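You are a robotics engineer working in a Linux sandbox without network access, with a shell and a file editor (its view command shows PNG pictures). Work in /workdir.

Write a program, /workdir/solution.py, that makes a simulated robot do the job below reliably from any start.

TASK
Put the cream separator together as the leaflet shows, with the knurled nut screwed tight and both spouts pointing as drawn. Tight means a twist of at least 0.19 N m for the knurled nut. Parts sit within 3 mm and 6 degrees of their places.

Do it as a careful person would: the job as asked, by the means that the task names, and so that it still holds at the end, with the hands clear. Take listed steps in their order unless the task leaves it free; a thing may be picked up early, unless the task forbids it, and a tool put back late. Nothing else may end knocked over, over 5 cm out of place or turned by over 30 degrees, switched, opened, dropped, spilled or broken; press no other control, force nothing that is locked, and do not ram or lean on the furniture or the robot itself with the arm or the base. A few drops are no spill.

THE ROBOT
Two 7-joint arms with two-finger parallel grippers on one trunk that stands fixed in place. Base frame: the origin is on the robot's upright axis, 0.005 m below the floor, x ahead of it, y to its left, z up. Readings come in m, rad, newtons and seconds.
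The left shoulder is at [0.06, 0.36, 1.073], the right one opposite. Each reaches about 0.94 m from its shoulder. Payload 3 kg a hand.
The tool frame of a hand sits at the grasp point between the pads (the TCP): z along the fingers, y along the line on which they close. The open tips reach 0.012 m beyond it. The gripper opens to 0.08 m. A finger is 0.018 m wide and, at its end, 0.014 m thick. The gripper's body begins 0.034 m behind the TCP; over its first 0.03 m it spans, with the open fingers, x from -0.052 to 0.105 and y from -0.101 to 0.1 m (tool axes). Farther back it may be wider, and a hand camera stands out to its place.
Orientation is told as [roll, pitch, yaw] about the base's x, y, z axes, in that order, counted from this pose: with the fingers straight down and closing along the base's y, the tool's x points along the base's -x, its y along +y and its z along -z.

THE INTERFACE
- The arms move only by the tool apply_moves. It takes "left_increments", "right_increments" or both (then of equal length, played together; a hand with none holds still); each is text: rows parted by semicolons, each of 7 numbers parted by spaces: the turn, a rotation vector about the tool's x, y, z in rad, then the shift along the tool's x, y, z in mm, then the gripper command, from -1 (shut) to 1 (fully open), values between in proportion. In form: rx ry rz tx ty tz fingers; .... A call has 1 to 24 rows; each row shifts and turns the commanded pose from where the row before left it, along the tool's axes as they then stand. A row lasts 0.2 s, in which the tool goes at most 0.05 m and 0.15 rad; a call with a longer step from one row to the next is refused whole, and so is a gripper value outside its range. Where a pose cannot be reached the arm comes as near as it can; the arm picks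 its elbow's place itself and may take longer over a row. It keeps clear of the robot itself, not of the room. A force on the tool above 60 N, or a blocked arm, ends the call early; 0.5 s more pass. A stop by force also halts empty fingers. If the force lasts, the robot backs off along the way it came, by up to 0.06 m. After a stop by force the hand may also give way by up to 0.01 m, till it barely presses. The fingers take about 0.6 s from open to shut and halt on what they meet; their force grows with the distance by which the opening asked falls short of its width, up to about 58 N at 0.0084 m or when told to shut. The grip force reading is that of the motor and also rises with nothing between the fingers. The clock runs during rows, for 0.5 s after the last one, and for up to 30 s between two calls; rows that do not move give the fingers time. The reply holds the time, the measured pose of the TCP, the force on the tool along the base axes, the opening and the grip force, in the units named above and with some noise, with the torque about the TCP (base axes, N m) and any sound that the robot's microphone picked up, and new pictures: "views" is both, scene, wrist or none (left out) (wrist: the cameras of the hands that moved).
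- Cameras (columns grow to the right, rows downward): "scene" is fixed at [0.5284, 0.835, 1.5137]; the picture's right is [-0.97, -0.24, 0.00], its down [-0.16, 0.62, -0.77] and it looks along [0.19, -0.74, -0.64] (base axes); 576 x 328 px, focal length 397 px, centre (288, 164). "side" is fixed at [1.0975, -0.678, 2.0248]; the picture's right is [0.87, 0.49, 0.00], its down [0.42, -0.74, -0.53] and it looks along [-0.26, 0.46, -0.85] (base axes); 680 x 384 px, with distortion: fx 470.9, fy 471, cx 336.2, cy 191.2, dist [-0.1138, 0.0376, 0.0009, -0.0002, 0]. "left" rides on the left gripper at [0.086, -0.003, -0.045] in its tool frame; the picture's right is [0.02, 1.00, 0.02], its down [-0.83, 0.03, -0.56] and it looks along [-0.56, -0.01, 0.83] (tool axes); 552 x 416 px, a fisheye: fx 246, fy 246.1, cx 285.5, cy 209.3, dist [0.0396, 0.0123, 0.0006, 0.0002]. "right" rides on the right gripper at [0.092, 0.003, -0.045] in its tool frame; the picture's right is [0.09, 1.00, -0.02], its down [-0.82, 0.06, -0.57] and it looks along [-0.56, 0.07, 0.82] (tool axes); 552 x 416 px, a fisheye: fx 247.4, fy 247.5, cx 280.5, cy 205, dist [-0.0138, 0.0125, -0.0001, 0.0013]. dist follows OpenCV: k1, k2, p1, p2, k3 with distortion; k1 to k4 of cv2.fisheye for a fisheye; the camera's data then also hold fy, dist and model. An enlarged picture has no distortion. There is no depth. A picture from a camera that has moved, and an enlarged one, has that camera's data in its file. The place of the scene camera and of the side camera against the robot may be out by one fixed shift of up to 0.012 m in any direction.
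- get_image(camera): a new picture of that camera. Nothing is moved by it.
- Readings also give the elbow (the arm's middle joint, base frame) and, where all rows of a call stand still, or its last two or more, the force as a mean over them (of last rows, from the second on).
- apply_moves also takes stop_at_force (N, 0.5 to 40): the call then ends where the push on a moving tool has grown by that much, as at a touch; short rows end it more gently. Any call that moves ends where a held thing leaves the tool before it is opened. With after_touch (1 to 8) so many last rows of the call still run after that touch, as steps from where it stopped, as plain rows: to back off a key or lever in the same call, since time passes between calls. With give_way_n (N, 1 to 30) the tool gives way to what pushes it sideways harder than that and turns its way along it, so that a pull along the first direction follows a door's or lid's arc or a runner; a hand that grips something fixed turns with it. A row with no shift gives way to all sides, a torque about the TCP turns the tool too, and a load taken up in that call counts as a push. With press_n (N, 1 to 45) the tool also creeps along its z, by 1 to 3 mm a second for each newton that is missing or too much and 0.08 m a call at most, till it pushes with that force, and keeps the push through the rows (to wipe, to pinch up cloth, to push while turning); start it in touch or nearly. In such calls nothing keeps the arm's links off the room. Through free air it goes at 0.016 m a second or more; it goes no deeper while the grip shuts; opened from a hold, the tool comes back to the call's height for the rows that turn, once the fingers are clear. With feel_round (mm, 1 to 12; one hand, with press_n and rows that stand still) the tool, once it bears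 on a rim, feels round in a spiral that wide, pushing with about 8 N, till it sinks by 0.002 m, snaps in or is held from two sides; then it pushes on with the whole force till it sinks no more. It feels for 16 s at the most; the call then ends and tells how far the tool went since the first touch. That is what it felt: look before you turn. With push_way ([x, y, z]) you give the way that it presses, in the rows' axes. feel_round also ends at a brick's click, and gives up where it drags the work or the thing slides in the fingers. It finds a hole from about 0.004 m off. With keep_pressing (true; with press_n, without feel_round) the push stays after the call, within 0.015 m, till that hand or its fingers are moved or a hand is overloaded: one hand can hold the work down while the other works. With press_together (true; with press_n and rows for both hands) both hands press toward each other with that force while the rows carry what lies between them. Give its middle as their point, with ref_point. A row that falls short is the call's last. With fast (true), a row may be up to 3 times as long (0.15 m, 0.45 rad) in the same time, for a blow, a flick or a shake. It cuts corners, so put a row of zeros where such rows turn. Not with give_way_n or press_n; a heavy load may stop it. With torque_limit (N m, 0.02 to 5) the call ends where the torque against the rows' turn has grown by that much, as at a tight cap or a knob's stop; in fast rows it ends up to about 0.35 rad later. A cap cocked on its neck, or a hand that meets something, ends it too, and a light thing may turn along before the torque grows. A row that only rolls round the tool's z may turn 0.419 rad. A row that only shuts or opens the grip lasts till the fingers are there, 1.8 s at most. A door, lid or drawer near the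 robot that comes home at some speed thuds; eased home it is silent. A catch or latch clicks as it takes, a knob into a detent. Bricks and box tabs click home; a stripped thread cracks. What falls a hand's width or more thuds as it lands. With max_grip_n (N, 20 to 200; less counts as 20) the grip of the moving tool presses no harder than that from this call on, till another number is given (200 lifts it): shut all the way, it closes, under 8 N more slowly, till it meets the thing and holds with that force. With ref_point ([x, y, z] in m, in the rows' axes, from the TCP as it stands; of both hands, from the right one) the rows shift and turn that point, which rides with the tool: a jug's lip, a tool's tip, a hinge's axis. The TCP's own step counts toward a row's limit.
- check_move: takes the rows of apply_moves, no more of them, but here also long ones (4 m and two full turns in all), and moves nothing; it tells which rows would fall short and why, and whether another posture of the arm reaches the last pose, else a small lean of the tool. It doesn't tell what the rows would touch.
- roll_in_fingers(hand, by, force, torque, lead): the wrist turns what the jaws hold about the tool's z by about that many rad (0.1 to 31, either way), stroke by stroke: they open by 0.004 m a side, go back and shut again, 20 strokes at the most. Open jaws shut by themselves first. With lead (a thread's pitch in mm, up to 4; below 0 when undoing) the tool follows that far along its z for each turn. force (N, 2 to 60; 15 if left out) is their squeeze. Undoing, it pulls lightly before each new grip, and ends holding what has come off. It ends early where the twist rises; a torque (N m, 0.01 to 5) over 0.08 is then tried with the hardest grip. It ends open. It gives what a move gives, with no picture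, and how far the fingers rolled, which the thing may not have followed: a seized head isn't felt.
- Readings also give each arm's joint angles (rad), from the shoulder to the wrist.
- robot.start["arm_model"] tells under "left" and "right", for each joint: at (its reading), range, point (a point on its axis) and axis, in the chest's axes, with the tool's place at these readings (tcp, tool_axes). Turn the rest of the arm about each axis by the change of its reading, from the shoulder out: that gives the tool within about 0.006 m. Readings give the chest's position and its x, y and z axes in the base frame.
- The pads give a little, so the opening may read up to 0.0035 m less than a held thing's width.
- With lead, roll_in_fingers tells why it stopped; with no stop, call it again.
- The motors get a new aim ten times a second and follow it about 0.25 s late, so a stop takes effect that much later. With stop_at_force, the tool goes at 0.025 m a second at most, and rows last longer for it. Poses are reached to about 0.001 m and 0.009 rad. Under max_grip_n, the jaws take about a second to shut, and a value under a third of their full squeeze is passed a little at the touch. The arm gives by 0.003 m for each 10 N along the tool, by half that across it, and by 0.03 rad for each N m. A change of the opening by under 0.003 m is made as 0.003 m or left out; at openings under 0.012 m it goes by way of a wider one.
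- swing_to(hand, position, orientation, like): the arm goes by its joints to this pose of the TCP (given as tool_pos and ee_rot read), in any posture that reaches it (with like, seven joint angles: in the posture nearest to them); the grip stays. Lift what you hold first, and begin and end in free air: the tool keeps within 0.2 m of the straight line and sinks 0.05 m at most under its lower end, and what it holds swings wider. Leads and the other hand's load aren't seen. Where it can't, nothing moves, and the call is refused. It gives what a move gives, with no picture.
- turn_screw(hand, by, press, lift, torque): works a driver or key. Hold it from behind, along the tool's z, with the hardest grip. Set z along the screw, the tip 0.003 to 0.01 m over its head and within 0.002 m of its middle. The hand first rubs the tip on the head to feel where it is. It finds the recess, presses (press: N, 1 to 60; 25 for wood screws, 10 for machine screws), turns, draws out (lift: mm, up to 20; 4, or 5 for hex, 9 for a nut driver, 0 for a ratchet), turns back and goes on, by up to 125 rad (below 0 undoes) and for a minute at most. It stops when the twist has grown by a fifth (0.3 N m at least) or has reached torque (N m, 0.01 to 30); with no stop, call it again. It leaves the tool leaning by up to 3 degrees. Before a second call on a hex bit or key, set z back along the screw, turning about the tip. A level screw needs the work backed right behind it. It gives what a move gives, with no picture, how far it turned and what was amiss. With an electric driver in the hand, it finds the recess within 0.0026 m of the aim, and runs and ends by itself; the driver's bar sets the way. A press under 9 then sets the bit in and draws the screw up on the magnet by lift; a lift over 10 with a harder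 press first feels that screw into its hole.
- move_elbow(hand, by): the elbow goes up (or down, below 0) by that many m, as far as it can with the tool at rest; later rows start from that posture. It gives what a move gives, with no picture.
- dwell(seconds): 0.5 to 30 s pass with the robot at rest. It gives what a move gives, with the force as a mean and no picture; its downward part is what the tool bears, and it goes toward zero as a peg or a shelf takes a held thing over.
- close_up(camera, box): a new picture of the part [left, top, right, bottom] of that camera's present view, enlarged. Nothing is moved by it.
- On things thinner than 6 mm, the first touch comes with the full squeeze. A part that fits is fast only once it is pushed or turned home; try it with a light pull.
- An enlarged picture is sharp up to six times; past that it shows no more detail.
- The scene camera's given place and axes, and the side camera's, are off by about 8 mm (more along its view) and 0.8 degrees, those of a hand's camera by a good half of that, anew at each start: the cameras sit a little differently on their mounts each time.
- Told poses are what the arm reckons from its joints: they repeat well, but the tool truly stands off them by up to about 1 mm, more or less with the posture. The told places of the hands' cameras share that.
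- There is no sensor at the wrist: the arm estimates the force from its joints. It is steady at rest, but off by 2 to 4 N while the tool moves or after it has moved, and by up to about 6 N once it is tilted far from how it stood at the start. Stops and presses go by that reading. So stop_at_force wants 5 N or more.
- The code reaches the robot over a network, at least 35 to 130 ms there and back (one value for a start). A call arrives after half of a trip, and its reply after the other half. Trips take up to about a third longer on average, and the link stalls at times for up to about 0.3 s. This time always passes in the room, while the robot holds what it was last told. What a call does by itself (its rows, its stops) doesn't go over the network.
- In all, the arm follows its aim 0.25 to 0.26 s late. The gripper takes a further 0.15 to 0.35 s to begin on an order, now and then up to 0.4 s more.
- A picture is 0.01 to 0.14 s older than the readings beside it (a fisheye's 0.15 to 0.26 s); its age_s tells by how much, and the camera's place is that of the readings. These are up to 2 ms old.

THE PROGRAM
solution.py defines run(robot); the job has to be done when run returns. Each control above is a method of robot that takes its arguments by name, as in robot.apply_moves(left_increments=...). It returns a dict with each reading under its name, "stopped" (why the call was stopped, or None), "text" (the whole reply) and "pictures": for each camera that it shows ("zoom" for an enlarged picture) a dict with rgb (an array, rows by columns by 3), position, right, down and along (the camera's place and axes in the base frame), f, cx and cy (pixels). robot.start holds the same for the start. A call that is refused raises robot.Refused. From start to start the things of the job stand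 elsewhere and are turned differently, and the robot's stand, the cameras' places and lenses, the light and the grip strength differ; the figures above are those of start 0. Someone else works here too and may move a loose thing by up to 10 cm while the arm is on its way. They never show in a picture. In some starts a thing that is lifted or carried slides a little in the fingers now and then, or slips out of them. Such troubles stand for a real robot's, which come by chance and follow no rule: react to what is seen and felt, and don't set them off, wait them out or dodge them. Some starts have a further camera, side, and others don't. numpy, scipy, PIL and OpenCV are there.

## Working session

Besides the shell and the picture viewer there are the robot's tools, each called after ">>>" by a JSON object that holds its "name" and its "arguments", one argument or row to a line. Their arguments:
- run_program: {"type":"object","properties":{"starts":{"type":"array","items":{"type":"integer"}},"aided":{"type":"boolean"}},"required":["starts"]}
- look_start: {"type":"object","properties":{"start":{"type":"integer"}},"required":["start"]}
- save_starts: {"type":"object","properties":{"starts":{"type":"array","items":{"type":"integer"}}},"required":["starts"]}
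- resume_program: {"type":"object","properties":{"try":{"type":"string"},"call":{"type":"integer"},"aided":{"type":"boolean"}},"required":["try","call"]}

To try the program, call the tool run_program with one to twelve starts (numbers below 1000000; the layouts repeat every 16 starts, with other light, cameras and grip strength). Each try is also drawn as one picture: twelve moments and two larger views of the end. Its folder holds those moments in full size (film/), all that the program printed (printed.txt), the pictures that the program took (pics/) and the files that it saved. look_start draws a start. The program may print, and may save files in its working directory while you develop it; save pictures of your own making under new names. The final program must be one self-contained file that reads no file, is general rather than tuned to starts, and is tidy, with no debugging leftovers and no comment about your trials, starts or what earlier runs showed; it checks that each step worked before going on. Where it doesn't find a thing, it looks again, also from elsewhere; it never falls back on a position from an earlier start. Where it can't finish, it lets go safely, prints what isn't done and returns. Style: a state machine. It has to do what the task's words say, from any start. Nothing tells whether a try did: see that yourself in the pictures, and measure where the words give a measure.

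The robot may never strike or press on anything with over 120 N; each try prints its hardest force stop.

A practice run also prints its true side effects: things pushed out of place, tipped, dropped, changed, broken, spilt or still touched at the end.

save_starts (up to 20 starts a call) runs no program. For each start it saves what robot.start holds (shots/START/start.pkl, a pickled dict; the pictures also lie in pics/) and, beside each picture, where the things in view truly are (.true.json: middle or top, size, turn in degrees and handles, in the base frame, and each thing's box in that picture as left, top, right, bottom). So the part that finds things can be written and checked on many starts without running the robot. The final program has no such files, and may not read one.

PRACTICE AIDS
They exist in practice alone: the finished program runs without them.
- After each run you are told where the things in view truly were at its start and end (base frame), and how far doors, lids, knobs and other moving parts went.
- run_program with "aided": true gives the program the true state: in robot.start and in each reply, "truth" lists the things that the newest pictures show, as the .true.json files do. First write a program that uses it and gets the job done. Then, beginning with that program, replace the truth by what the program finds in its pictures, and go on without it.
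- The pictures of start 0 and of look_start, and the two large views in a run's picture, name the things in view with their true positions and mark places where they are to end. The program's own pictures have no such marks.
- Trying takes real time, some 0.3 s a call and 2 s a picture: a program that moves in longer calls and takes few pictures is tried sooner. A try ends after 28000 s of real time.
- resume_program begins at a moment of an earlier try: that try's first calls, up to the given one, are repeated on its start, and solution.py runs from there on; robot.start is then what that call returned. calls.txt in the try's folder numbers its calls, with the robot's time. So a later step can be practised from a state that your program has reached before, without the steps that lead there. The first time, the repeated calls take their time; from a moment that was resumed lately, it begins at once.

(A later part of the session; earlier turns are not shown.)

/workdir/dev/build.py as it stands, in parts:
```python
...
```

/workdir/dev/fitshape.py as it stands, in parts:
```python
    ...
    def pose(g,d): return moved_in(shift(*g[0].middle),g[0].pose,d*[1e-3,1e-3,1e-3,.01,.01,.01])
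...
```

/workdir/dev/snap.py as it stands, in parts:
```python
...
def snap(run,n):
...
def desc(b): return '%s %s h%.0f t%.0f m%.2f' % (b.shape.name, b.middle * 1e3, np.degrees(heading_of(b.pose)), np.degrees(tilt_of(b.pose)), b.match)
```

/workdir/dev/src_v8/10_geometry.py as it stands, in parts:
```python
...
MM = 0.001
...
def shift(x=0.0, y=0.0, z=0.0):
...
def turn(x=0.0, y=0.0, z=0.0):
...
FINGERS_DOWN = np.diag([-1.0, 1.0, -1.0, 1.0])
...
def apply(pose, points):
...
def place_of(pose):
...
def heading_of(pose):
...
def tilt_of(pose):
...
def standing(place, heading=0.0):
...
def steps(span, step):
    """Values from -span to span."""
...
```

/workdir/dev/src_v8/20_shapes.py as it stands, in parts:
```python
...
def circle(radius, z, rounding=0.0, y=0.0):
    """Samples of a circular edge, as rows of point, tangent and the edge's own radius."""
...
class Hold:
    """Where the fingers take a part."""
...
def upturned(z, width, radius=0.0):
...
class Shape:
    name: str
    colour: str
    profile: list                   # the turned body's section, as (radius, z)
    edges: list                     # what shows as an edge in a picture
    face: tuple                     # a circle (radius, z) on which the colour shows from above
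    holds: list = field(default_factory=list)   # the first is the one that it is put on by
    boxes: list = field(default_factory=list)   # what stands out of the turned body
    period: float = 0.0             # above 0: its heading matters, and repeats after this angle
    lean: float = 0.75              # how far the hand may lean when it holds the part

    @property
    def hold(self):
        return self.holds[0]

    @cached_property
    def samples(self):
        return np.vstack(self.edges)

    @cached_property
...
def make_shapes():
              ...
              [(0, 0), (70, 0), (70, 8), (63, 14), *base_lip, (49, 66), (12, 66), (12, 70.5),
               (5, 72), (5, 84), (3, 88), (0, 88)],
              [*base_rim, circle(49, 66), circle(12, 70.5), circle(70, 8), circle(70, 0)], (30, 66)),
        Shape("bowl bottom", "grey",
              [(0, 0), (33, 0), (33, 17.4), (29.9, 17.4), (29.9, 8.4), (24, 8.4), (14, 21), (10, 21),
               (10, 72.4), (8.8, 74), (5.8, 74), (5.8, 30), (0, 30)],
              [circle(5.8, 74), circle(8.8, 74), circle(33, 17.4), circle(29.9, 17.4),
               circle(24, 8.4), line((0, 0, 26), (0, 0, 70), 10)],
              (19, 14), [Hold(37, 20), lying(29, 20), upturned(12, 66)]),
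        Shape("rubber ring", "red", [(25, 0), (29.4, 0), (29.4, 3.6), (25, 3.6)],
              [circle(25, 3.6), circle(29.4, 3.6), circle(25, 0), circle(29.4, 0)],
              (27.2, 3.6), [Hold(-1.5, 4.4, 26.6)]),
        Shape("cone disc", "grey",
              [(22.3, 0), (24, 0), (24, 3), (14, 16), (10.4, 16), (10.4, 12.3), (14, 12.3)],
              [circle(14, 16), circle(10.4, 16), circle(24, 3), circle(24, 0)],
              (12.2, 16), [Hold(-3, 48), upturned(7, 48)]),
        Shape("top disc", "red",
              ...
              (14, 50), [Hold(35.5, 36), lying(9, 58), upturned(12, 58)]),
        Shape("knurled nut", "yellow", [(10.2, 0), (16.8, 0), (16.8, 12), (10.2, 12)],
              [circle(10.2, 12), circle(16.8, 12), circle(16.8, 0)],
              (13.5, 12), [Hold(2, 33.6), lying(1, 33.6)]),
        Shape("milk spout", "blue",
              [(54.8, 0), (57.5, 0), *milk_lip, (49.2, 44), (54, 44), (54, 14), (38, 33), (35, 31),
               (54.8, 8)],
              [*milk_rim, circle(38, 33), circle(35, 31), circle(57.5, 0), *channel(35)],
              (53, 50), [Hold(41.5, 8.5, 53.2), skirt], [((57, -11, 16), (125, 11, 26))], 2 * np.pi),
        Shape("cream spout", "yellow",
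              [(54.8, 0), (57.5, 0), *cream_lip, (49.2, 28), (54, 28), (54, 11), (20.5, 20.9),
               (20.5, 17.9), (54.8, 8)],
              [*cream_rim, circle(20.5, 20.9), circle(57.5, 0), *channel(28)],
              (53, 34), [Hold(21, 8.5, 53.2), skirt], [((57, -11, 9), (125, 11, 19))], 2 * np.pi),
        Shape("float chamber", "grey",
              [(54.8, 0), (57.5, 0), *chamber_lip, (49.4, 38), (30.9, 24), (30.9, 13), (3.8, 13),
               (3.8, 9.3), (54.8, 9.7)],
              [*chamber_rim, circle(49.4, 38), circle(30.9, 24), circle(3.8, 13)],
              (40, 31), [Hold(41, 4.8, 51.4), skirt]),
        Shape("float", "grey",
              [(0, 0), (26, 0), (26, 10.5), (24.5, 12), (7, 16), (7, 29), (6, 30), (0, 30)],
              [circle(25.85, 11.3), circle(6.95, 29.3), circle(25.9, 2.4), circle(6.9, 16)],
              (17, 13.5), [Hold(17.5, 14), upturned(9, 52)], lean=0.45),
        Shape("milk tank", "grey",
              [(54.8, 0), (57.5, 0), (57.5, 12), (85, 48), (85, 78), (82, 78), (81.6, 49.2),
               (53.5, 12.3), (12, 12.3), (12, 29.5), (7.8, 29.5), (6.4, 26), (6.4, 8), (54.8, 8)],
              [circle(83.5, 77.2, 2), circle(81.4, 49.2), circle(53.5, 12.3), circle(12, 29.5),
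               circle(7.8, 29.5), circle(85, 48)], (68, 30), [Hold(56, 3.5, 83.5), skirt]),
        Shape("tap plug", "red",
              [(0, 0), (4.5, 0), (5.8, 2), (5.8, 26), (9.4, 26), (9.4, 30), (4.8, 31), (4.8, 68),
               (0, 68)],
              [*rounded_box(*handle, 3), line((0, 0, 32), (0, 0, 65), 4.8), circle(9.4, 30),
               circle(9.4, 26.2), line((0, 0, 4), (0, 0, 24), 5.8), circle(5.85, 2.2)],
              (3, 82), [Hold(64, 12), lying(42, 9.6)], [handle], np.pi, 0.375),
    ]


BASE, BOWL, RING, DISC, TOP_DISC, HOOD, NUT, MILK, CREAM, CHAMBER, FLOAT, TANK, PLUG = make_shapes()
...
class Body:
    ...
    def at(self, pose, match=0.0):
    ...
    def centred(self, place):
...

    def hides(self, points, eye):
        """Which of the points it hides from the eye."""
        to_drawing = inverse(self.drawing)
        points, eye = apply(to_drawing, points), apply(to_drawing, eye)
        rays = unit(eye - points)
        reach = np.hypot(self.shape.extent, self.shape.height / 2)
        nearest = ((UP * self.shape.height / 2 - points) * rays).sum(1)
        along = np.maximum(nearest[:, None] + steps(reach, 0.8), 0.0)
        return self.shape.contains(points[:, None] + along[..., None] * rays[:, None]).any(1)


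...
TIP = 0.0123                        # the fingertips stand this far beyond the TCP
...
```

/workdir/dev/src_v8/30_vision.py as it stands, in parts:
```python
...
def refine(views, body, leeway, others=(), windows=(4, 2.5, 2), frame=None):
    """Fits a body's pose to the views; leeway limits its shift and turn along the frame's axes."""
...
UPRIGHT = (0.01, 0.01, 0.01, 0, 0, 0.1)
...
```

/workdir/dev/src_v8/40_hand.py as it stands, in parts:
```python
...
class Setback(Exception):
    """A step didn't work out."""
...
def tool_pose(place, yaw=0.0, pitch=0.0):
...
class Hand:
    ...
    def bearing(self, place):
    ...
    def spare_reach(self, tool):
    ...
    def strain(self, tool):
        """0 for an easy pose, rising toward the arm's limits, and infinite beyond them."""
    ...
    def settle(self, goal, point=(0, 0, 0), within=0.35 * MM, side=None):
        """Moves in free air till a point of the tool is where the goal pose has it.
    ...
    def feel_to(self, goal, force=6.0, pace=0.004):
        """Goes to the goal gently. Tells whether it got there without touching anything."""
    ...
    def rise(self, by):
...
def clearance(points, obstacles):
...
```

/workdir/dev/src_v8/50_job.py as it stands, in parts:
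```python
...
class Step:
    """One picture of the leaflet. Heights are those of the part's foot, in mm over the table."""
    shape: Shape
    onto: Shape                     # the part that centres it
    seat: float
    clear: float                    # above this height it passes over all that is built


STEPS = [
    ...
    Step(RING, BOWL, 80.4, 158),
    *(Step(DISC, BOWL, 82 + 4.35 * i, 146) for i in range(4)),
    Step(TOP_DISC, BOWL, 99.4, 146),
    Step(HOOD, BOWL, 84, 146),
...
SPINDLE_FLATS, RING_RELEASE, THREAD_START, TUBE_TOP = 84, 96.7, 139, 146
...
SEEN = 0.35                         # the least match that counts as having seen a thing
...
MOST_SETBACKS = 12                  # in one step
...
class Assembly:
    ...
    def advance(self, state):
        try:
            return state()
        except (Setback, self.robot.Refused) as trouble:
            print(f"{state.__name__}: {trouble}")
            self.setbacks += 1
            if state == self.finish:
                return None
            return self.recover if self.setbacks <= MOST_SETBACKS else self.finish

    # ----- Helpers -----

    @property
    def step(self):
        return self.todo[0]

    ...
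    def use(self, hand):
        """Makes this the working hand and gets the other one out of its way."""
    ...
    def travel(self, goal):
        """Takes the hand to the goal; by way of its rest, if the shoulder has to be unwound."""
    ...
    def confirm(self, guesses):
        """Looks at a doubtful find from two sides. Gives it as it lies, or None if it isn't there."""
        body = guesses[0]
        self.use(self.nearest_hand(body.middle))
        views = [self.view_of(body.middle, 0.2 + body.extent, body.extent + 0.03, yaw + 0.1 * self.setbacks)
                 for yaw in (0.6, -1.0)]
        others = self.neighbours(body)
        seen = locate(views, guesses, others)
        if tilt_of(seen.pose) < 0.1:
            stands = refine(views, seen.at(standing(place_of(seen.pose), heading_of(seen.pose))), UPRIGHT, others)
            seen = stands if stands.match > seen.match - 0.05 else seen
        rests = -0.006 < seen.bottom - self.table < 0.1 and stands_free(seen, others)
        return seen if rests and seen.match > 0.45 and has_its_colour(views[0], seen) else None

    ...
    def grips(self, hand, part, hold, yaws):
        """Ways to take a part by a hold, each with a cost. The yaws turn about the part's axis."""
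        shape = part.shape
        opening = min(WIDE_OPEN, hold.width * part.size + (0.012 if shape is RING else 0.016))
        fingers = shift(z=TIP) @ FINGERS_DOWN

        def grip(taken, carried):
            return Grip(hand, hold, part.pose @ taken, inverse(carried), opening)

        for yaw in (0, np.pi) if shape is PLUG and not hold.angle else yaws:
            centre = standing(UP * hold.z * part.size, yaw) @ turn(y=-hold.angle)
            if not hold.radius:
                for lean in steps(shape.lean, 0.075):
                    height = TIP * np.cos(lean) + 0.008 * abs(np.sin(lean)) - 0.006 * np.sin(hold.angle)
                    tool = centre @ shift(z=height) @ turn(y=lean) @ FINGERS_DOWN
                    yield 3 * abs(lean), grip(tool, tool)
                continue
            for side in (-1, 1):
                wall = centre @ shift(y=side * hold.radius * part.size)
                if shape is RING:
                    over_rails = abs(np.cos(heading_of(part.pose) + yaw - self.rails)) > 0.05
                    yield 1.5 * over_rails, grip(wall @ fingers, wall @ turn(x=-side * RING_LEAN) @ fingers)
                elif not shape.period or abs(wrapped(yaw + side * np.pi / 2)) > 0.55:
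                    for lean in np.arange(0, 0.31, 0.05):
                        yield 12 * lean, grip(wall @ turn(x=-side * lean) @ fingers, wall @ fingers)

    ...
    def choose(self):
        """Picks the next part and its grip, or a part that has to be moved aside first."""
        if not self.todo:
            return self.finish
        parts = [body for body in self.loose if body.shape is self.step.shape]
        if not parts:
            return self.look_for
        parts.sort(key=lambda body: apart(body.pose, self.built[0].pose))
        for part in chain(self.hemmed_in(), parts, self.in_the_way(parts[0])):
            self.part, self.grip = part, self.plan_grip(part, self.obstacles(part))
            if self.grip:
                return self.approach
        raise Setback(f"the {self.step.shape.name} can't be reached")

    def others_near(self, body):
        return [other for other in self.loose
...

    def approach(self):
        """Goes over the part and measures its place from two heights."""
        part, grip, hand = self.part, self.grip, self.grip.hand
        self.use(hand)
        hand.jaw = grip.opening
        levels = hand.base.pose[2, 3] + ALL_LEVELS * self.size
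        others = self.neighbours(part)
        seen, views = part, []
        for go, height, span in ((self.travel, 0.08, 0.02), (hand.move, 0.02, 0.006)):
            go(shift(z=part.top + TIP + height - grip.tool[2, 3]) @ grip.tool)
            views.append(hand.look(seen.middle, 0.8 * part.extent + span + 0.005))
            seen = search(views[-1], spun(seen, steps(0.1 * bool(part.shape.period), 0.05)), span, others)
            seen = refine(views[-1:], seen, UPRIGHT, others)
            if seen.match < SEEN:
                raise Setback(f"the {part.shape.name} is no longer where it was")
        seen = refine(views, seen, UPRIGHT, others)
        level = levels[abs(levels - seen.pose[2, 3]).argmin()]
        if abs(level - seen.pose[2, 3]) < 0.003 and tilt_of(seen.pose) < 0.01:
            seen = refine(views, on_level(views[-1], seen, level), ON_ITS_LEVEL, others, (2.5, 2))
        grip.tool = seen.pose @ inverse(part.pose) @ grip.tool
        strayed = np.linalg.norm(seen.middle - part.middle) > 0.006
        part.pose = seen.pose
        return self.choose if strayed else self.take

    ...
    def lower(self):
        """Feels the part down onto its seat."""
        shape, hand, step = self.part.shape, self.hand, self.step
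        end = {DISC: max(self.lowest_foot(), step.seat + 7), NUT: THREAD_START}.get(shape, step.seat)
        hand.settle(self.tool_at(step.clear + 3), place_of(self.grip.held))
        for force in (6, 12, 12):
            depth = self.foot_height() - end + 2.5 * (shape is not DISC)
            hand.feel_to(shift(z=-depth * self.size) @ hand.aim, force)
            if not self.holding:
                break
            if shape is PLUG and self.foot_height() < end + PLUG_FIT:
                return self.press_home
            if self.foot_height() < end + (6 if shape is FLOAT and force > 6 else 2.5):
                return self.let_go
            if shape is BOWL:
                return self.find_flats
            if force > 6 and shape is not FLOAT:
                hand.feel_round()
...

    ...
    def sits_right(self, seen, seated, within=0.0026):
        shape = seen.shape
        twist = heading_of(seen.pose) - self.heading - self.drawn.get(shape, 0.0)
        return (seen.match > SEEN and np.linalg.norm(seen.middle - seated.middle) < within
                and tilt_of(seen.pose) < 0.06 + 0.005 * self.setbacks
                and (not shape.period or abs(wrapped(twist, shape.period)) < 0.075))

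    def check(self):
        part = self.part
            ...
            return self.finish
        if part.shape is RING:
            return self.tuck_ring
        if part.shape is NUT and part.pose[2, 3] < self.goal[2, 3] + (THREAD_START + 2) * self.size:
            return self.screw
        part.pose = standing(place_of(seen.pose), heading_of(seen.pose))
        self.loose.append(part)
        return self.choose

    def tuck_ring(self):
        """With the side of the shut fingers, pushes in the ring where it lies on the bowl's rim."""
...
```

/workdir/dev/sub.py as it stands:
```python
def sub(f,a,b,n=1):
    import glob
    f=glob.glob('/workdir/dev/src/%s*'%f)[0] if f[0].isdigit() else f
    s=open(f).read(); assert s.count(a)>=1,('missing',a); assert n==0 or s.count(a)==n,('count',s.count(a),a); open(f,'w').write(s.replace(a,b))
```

```bash
cd /workdir/dev; cat > p3.py <<'E'
from sub import sub
sub('20','''    def hides(self, points, eye):''','''    def straightened(self):
        return self.at(standing(self.middle, heading_of(self.pose))).centred(self.middle)

    def hides(self, points, eye):''')
sub('50','''stands = refine(views, seen.at(standing(place_of(seen.pose), heading_of(seen.pose))), UPRIGHT, others)''','''stands = refine(views, seen.straightened(), UPRIGHT, others)''')
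sub('50','''        fingers = shift(z=TIP) @ FINGERS_DOWN

        def grip(''','''        fingers = shift(z=TIP) @ FINGERS_DOWN
        if tilt_of(part.pose) < 0.2 and not hold.radius:    # the jaws will set it straight
            part = part.straightened()

        def grip(''')
sub('50','''        part.pose = standing(place_of(seen.pose), heading_of(seen.pose))
        self.loose.append(part)
        return self.choose

    def tuck''','''        self.loose.append(part)
        return self.choose

    def tuck''')
sub('50','''    clear: float                    # above this height it passes over all that is built
''','''    clear: float                    # above this height it passes over all that is built
    slack: float = 0.0              # so much higher it may stand till the nut has drawn it down
''')
sub('50','82 + 4.35 * i, 146) for','82 + 4.35 * i, 146, 0.75 * i) for')
sub('50','99.4, 146),','99.4, 146, 2.5),')
sub('50','''        return (seen.match > SEEN and np.linalg.norm(seen.middle - seated.middle) < within
''','''        offset = seen.middle - seated.middle
        offset[2] -= np.clip(offset[2], 0, self.step.slack * self.size)
        return (seen.match > SEEN and np.linalg.norm(offset) < within
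''')
sub('50','(6 if shape is FLOAT and force > 6 else 2.5)','(6 if shape in (TOP_DISC, FLOAT) and force > 6 else 2.5)')
sub('50','if force > 6 and shape is not FLOAT:','if force > 6 and shape is not FLOAT:')
sub('20','''    lean: float = 0.75              # how far the hand may lean when it holds the part
''','''    lean: float = 0.75              # how far the hand may lean when it holds the part
    rim: tuple = ()                 # an inner edge (radius, z) by which it can be pulled along
''')
sub('20','upturned(12, 66)]),','upturned(12, 66)], rim=(29.9, 17.4)),')
sub('20','(125, 11, 26))], 2 * np.pi),','(125, 11, 26))],\n              period=2 * np.pi, rim=milk_lip[-1]),')
sub('20','(125, 11, 19))], 2 * np.pi),','(125, 11, 19))],\n              period=2 * np.pi, rim=cream_lip[-1]),')
sub('20','[Hold(41, 4.8, 51.4), skirt]),','[Hold(41, 4.8, 51.4), skirt], rim=chamber_lip[-1]),')
sub('20','circle(85, 48)], (68, 30), [Hold(56, 3.5, 83.5), skirt]),','circle(85, 48)],\n              (68, 30), [Hold(56, 3.5, 83.5), skirt], rim=(82, 78)),')
sub('50','''                return self.approach
        raise Setback(f"the {self.step.shape.name} can't be reached")
''','''                return self.approach
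        self.part = parts[0]
        return self.draw_near
''')
sub('50','''    def approach(self):
''','''    def pulls(self, part):
        """Ways to pull a part toward a shoulder, as the hand, its first pose and the shift."""
        radius, top = np.multiply(part.shape.rim, part.size)
        for length, off, hand in product((0.07, 0.04, 0.02), sorted(steps(0.9, 0.15), key=abs), self.hands):
            frame = standing(place_of(part.pose), hand.bearing(part.middle) + off)
            edge = frame @ shift(0.007 - radius, 0, top - 0.005) @ turn(y=-0.75)
            yield hand, edge @ tool_pose((0.009, 0, TIP), np.pi), shift(*-length * frame[:3, 0])

    def draw_near(self):
        """Hooks the shut fingertips behind the rim of a part that can't be gripped, and pulls."""
        part, obstacles = self.part, self.obstacles(self.part)[1:]
        for hand, tool, pull in self.pulls(part) if part.shape.rim and tilt_of(part.pose) < 0.1 else ():
            room = min(hand.room(tool, 0.0, obstacles), hand.room(pull @ tool, 0.0, obstacles),
                       clearance(apply(pull @ part.pose, part.hull), obstacles))
            if hand.strain(tool) < np.inf and room > 0.004:
                self.use(hand)
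                hand.jaw = 0.0
                self.travel(shift(z=0.02) @ tool)
                hand.settle(shift(z=0.008) @ tool, within=MM)
                if not hand.feel_to(tool, pace=0.002):
                    hand.rise(0.002)
                hand.feel_to(pull @ hand.aim, 15)
                hand.rise(0.03)
                part.pose = pull @ part.pose
                return self.again(self.look_for)
        raise Setback(f"the {part.shape.name} can't be reached")

    def approach(self):
''')
sub('50','''            self.setbacks += 1
            if state == self.finish:
                return None
            return self.recover if self.setbacks <= MOST_SETBACKS else self.finish
''','''            return None if state == self.finish else self.again(self.recover)

    def again(self, state):
        """Counts a setback, and goes on with the state unless there have been too many."""
        self.setbacks += 1
        return state if self.setbacks <= MOST_SETBACKS else self.finish
''')
sub('50','''                self.setbacks += 1
                return self.choose if self.setbacks <= MOST_SETBACKS else self.finish
''','''                return self.again(self.choose)
''')
sub('50','''        self.setbacks += 1
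        if self.setbacks > MOST_SETBACKS:
            return self.finish
        if part.shape is RING:
            return self.tuck_ring
        if part.shape is NUT and part.pose[2, 3] < self.goal[2, 3] + (THREAD_START + 2) * self.size:
            return self.screw
        self.loose.append(part)
        return self.choose
''','''        if part.shape is RING:
            return self.again(self.tuck_ring)
        if part.shape is NUT and part.pose[2, 3] < self.goal[2, 3] + (THREAD_START + 2) * self.size:
            return self.again(self.screw)
        self.loose.append(part)
        return self.again(self.choose)
''')
E
python3 p3.py; cat > t25.py <<'E'
from snap import *
job,st=snap('056_start56',85); part=job.part; print(st,desc(part)); ob=job.obstacles(part)[1:]
for hand,tool,pull in list(job.pulls(part))[:26]:
    if hand.side=='right': print(hand.side,place_of(tool)*1e3,'%.2f reach %.3f'%(hand.strain(tool),hand.spare_reach(tool)),'%.3f %.3f %.3f'%(hand.room(tool,0,ob),hand.room(pull@tool,0,ob),clearance(apply(pull@part.pose,part.hull),ob)))
E
python3 t25.py; python3 build.py resume=056_start56:85 'stop=done>=1'
```

```text
choose bowl bottom [ 938.8 -114.8  778.9] h3 t0 m0.78
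right [ 912.8 -122.   767.9] 0.86 reach 0.001 0.007 0.001 0.031
right [ 912.  -118.1  767.9] 0.93 reach 0.001 0.007 -0.009 0.042
right [ 914.1 -125.9  767.9] 1.18 reach 0.001 0.007 0.009 0.021
right [ 911.8 -114.   767.9] inf reach -0.002 0.010 -0.013 0.051
right [ 916.1 -129.4  767.9] inf reach -0.002 0.007 0.000 0.010
right [ 912.2 -110.   767.9] inf reach -0.007 0.001 -0.013 0.060
right [ 918.5 -132.7  767.9] inf reach -0.007 0.007 -0.001 0.001
right [ 913.2 -106.   767.9] inf reach -0.015 0.003 -0.013 0.062
right [ 921.4 -135.5  767.9] inf reach -0.015 0.004 0.004 -0.010
right [ 914.8 -102.3  767.9] inf reach -0.027 0.012 -0.013 0.060
right [ 924.7 -137.9  767.9] inf reach -0.027 -0.007 -0.007 -0.011
right [916.9 -98.8 767.9] inf reach -0.042 0.008 -0.013 0.061
right [ 928.3 -139.7  767.9] inf reach -0.042 -0.007 -0.009 -0.010
```

>>> {"name": "resume_program", "arguments": {
  "try": "056_start56",
  "call": 85,
  "aided": true
}}

```text
start 56: the program ran to its end; ended at 243 s after 42 calls; force stops 0; side effects: none; picture: runs/057_start56/film.png
truly, at the start (base frame, m): bowl bottom middle [0.854, -0.154, 0.78], turned -122.0 degrees; rubber ring middle [0.672, -0.262, 0.762]; cone disc middle [0.594, -0.181, 0.769], turned 142.0 degrees; cone disc middle [0.594, -0.262, 0.769], turned 125.0 degrees; cone disc middle [0.594, -0.343, 0.769], turned 20.0 degrees; cone disc middle [0.594, -0.424, 0.769], turned -177.0 degrees; top disc middle [0.672, -0.181, 0.776], turned -101.0 degrees; bowl hood middle [0.598, 0.092, 0.767], turned -71.0 degrees; milk spout middle [0.621, 0.315, 0.768], turned -88.0 degrees; cream spout middle [0.89, -0.295, 0.759], turned 79.0 degrees; float chamber middle [0.87, 0.158, 0.764], turned -102.0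 degrees; float middle [0.719, 0.136, 0.756], turned -98.0 degrees; milk tank middle [0.847, 0.415, 0.782], turned -69.0 degrees; tap plug middle [0.675, -0.397, 0.795], turned 34.0 degrees; knurled nut middle [0.649, -0.326, 0.757], turned 171.0 degrees; drying board middle [0.633, -0.302, 0.76], turned -90.0 degrees
truly, at the end (base frame, m): bowl bottom middle [0.725, -0.002, 0.857], turned -92.0 degrees; rubber ring middle [0.672, -0.262, 0.762]; cone disc middle [0.594, -0.181, 0.769], turned 142.0 degrees; cone disc middle [0.594, -0.262, 0.769], turned 125.0 degrees; cone disc middle [0.594, -0.343, 0.769], turned 20.0 degrees; cone disc middle [0.594, -0.424, 0.769], turned -177.0 degrees; top disc middle [0.672, -0.181, 0.776], turned -101.0 degrees; bowl hood middle [0.598, 0.092, 0.767], turned -71.0 degrees; milk spout middle [0.621, 0.315, 0.768], turned -88.0 degrees; cream spout middle [0.89, -0.295, 0.759], turned 79.0 degrees; float chamber middle [0.87, 0.158, 0.764], turned -102.0 degrees; float middle [0.719, 0.136, 0.756], turned -98.0 degrees; milk tank middle [0.847, 0.415, 0.782], turned -69.0 degrees; tap plug middle [0.675, -0.397, 0.795], turned 34.0 degrees; knurled nut middle [0.649, -0.326, 0.757], turned 171.0 degrees; drying board middle [0.633, -0.302, 0.76], turned -90.0 degrees
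done 1, real 77 s
```

```bash
cd /workdir/dev; python3 lg.py 057_start56 'choose' 24; python3 build.py resume=056_start49:345 'stop=done>=13'
```

```text
@85 t0 r0 choose bowl bottom right
@85 t0 r0 draw_near bowl bottom right
 #90 feel [ 914.3 -125.5 768.1] F [-1.5, 1.7, 2.7] Tz -0.09 o 0.0 45.5 
 #91 {'stop_at_force': 15} [ 850.3 -154.4 769.2] F [-0.7, 2.4, 3.2] Tz -0.2 o 0.0 45.7 
 #92 rise [ 849.7 -153.9 798.4] F [-1.3, 1.7, 1.5] Tz -0.15 o 0.0 45.5 
@92 t187 r18 look_for bowl bottom right
 locate#99 1 first 0.73 bowl bottom [ 875.9 -143.1 739. ] h-7.3 t0.2 m0.77 T [-0.1 0. 1. ] yaw -122.0 tilt 0 z [0.74, 0.82]
 bowl bottom [ 876.1 -143.1 739. ] h-7.3 t0.0 m0.76 T [-0.1 0.1 1. ] yaw -122.0 tilt 0 z [0.74, 0.82]
@99 t202 r32 choose bowl bottom right
 grip bowl bottom right yaw 15 lean 0.37 reach 0.017 room 0.022
@99 t202 r32 approach bowl bottom right
 fit#101 1 bowl bottom [ 875.6 -142.9 739.3] h-7.3 t0.0 m0.81 T [ 0.4 -0.1 0.8] yaw -122.0 tilt 0 z [0.74, 0.82]
 fit#103 2 bowl bottom [ 875.6 -143. 739.5] h-7.3 t0.0 m0.73 T [ 0.4 -0. 0.5] yaw -122.0 tilt 0 z [0.74, 0.82]
@103 t208 r39 take bowl bottom right
 #106 feel8 [ 875.9 -143.3 794.6] F [0.2, 2.0, 1.4] Tz -0.05 o 0.0381 0.1 
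 #107 jaw40 [ 875.9 -143.3 794.7] F [0.2, 2.1, 1.9] Tz -0.07 o 0.0216 36.4 
 #108 rise [ 875.2 -143.5 824.1] F [-0.2, 1.8, -0.9] Tz -0.12 o 0.0216 36.1 
@108 t216 r45 carry bowl bottom right
@109 t219 r48 line_up bowl bottom right
 fit#110 1 bowl bottom [725.5 -2.1 861.3] h13.4 t0.1 m0.70 T [ 0.5 -0. 0.7] yaw -101.0 tilt 0 z [0.861, 0.942]
 fit#111 1 base [724.8 -2.2 739.5] h0.0 t0.0 m0.68 
 in hand: shift [0.6 0.1 1. ] turn [-0.1 0.1 -0.4]
@111 t219 r52 lower bowl bottom right
 #117 feel [724.9 -2.2 885.5] F [0.0, 1.2, 0.4] Tz -0.12 o 0.0216 36.2 touch
```

>>> {"name": "resume_program", "arguments": {
  "try": "056_start49",
  "call": 345,
  "aided": true
}}

```text
start 49: the program ran to its end; ended at 778 s after 60 calls; force stops 0; side effects: none; picture: runs/058_start49/film.png
truly, at the start (base frame, m): bowl bottom middle [0.602, 0.013, 0.787], turned -122.0 degrees; rubber ring middle [0.695, -0.195, 0.77]; cone disc middle [0.608, -0.133, 0.777], turned 74.0 degrees; cone disc middle [0.622, -0.211, 0.777], turned -114.0 degrees; cone disc middle [0.636, -0.288, 0.777], turned -59.0 degrees; cone disc middle [0.65, -0.366, 0.777], turned 59.0 degrees; top disc middle [0.682, -0.12, 0.783], turned -108.0 degrees; bowl hood middle [0.892, -0.082, 0.775], turned -118.0 degrees; milk spout middle [0.838, 0.407, 0.776], turned -124.0 degrees; cream spout middle [0.884, -0.233, 0.767], turned 90.0 degrees; float chamber middle [0.851, 0.121, 0.772], turned -118.0 degrees; float middle [0.613, 0.094, 0.764], turned -50.0 degrees; milk tank middle [0.653, 0.322, 0.789], turned -128.0 degrees; tap plug middle [0.724, -0.352, 0.802], turned 161.0 degrees; knurled nut middle [0.691, -0.289, 0.765], turned 69.0 degrees; drying board middle [0.666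, -0.243, 0.768], turned -80.0 degrees
truly, at the end (base frame, m): rubber ring middle [0.744, 0.018, 0.834]; cone disc middle [0.745, 0.018, 0.843], turned 69.0 degrees; cone disc middle [0.745, 0.018, 0.848], turned -111.0 degrees; cone disc middle [0.745, 0.018, 0.852], turned -51.0 degrees; cone disc middle [0.745, 0.018, 0.857], turned 69.0 degrees; top disc middle [0.745, 0.018, 0.868], turned -111.0 degrees; milk spout middle [0.729, 0.05, 0.845], turned 118.0 degrees; cream spout middle [0.727, -0.012, 0.885], turned -121.0 degrees; float chamber middle [0.746, 0.019, 0.922], turned -143.0 degrees; float middle [0.746, 0.018, 0.927], turned -103.0 degrees; milk tank middle [0.653, 0.322, 0.789], turned -128.0 degrees; tap plug middle [0.724, -0.352, 0.802], turned 161.0 degrees; knurled nut middle [0.745, 0.018, 0.896], turned -127.0 degrees; leaflet middle [1.116, 0.14, 0.878], turned -91.0 degrees; drying board middle [0.666, -0.243, 0.768], turned -80.0 degrees
take: the float isn't between the fingers
done 13, real 105 s
```

```bash
cd /workdir/dev; ls ../runs | tail -3; python3 lg.py 058_start49 'choose' 60
```

```text
056_start56
057_start56
058_start49
@351 t691 r15 choose float chamber left
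 grip float chamber left yaw -57 lean 0.12 reach 0.047 room 0.050
@351 t691 r15 approach float chamber left
 fit#353 1 float chamber [751.2 23.8 900.3] h-25.2 t6.6 m0.81 T [-0. 0.1 -0.3] yaw -138.0 tilt 7 z [0.892, 0.956]
 fit#355 2 float chamber [751.3 23.7 900.1] h-25.2 t6.6 m0.76 T [-0.1 0.2 -0.1] yaw -138.0 tilt 7 z [0.892, 0.956]
@355 t698 r22 take float chamber left
 #358 feel8 [710. -0.1 960.4] F [1.0, 0.2, 2.5] Tz 0.1 o 0.0214 0.1 
 #359 jaw [710.1 -0.2 960.5] F [1.5, 0.1, 2.6] Tz 0.11 o 0.0023 30.9 
 #360 rise [710. 0.2 991.2] F [2.0, 0.9, -1.7] Tz 0.07 o 0.0023 31.0 
@360 t705 r29 carry float chamber left
@361 t707 r30 line_up float chamber left
 fit#362 1 float chamber [744.2 18.9 930.4] h-32.1 t0.1 m0.73 T [-0.2 0.1 -0.6] yaw -143.0 tilt 0 z [0.93, 0.979]
 fit#362 1 cream spout [745.8 18.9 866.1] h-120.9 t0.0 m0.79 T [-0.5 -0.4 0. ] yaw -121.0 tilt 0 z [0.866, 0.904]
 in hand: shift [ 1.5 -0.3 -0.2] turn [-0.3 0.1 0.2]
@362 t707 r33 lower float chamber left
 #364 feel [698.9 -5.7 953. ] F [1.2, 1.8, 7.8] Tz 0.04 o 0.0023 31.5 
@364 t710 r36 let_go float chamber left
 #365 jaw [698.3 -5.6 951.9] F [0.5, 1.7, 6.7] Tz 0.03 o 0.0087 0.4 
 #366 rise [ 698.6 -5.3 1000.1] F [0.9, 1.0, 0.3] Tz -0.02 o 0.0087 0.1 
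@366 t714 r41 check float chamber left
 fit#368 1 float chamber [746.1 19.1 897.6] h-34.6 t0.1 m0.84 T [-0.1 -0. 0.2] yaw -143.0 tilt 0 z [0.897, 0.946]
@368 t716 r45 choose float left
 grip float left yaw -27 lean 0.00 reach 0.182 room 0.015
@368 t716 r45 approach float left
 fit#370 1 float [612.8 94.1 748.9] h0.0 t0.0 m0.82 T [ 0.2 -0.1 -0.6] yaw -50.0 tilt 0 z [0.748, 0.78]
 fit#372 2 float [612.6 94. 748.5] h0.0 t0.0 m0.61 T [ 0.4 0. -0.3] yaw -50.0 tilt 0 z [0.748, 0.78]
@372 t723 r51 take float left
 #374 feel8 [612. 93.5 777.7] F [1.3, 1.8, 0.2] Tz 0.16 o 0.0308 0.1 
 #375 jaw40 [612. 93.6 777.9] F [1.1, 1.7, -0.2] Tz 0.15 o 0.0 23.2 
PRINT take: the float isn't between the fingers
@375 t727 r54 recover float left
 #377 rise [612.2 94.5 858.4] F [0.4, 1.4, 0.2] Tz 0.06 o 0.0311 0.0 
@377 t732 r58 look_for float left
 locate#383 1 first 0.63 float [619.7 181.4 748. ] h6.9 t0.1 m0.79 T [-0.7 -0.4 0.2] yaw -50.0 tilt 0 z [0.748, 0.78]
 float [619.7 181.4 748. ] h6.9 t0.0 m0.78 T [-0.7 -0.4 0.2] yaw -50.0 tilt 0 z [0.748, 0.78]
@383 t743 r69 choose float left
 grip float left yaw -65 lean 0.22 reach 0.175 room 0.008
@383 t743 r70 approach float left
 fit#385 1 float [619.5 181.3 748.5] h6.9 t0.0 m0.78 T [-0.5 -0.3 -0.3] yaw -50.0 tilt 0 z [0.748, 0.78]
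 fit#387 2 float [619.5 181.4 748.5] h6.9 t0.0 m0.78 T [-0.5 -0.4 -0.3] yaw -50.0 tilt 0 z [0.748, 0.78]
@387 t749 r76 take float left
 #390 feel8 [619.2 181.4 780.7] F [1.0, 1.9, 1.0] Tz 0.12 o 0.0306 0.0 
 #391 jaw40 [619.3 181.4 780.8] F [1.1, 1.9, 1.1] Tz 0.13 o 0.0136 30.8 
 #392 rise [619.6 182. 811.2] F [2.2, 1.3, -1.3] Tz 0.12 o 0.0136 31.2 
@392 t757 r81 carry float left
@393 t760 r85 line_up float left
 fit#394 1 float [745.2 17.4 970.7] h-48.1 t0.7 m0.71 T [-0.3 -0.3 0.5] yaw -103.0 tilt 1 z [0.971, 1.003]
 fit#395 1 float chamber [745.9 18.9 897.8] h-32.1 t0.0 m0.68 T [0.1 0.1 0. ] yaw -143.0 tilt 0 z [0.897, 0.946]
 in hand: shift [-0.2 -0.1 0.4] turn [ 0. -0.3 1.3]
@395 t760 r88 lower float left
 #401 feel [745.9 18.4 943.6] F [0.5, 1.6, 4.8] Tz -0.03 o 0.0136 31.1 
@401 t770 r97 let_go float left
 #402 jaw [745.8 18.4 943.5] F [0.9, 1.2, 1.1] Tz -0.03 o 0.0267 0.0 
 #403 rise [745.8 18.6 991.1] F [2.9, 0.6, 0.3] Tz 0.14 o 0.0267 0.1 
@403 t775 r101 check float left
 fit#405 1 float [746.3 18.7 911.4] h-45.6 t0.2 m0.68 T [-0.3 -0.8 -0.1] yaw -103.0 tilt 0 z [0.911, 0.943]
```

```bash
cd /workdir/dev; rm -rf src_v8; cp -r src src_v8; python3 build.py
```

```text
(no output)
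```

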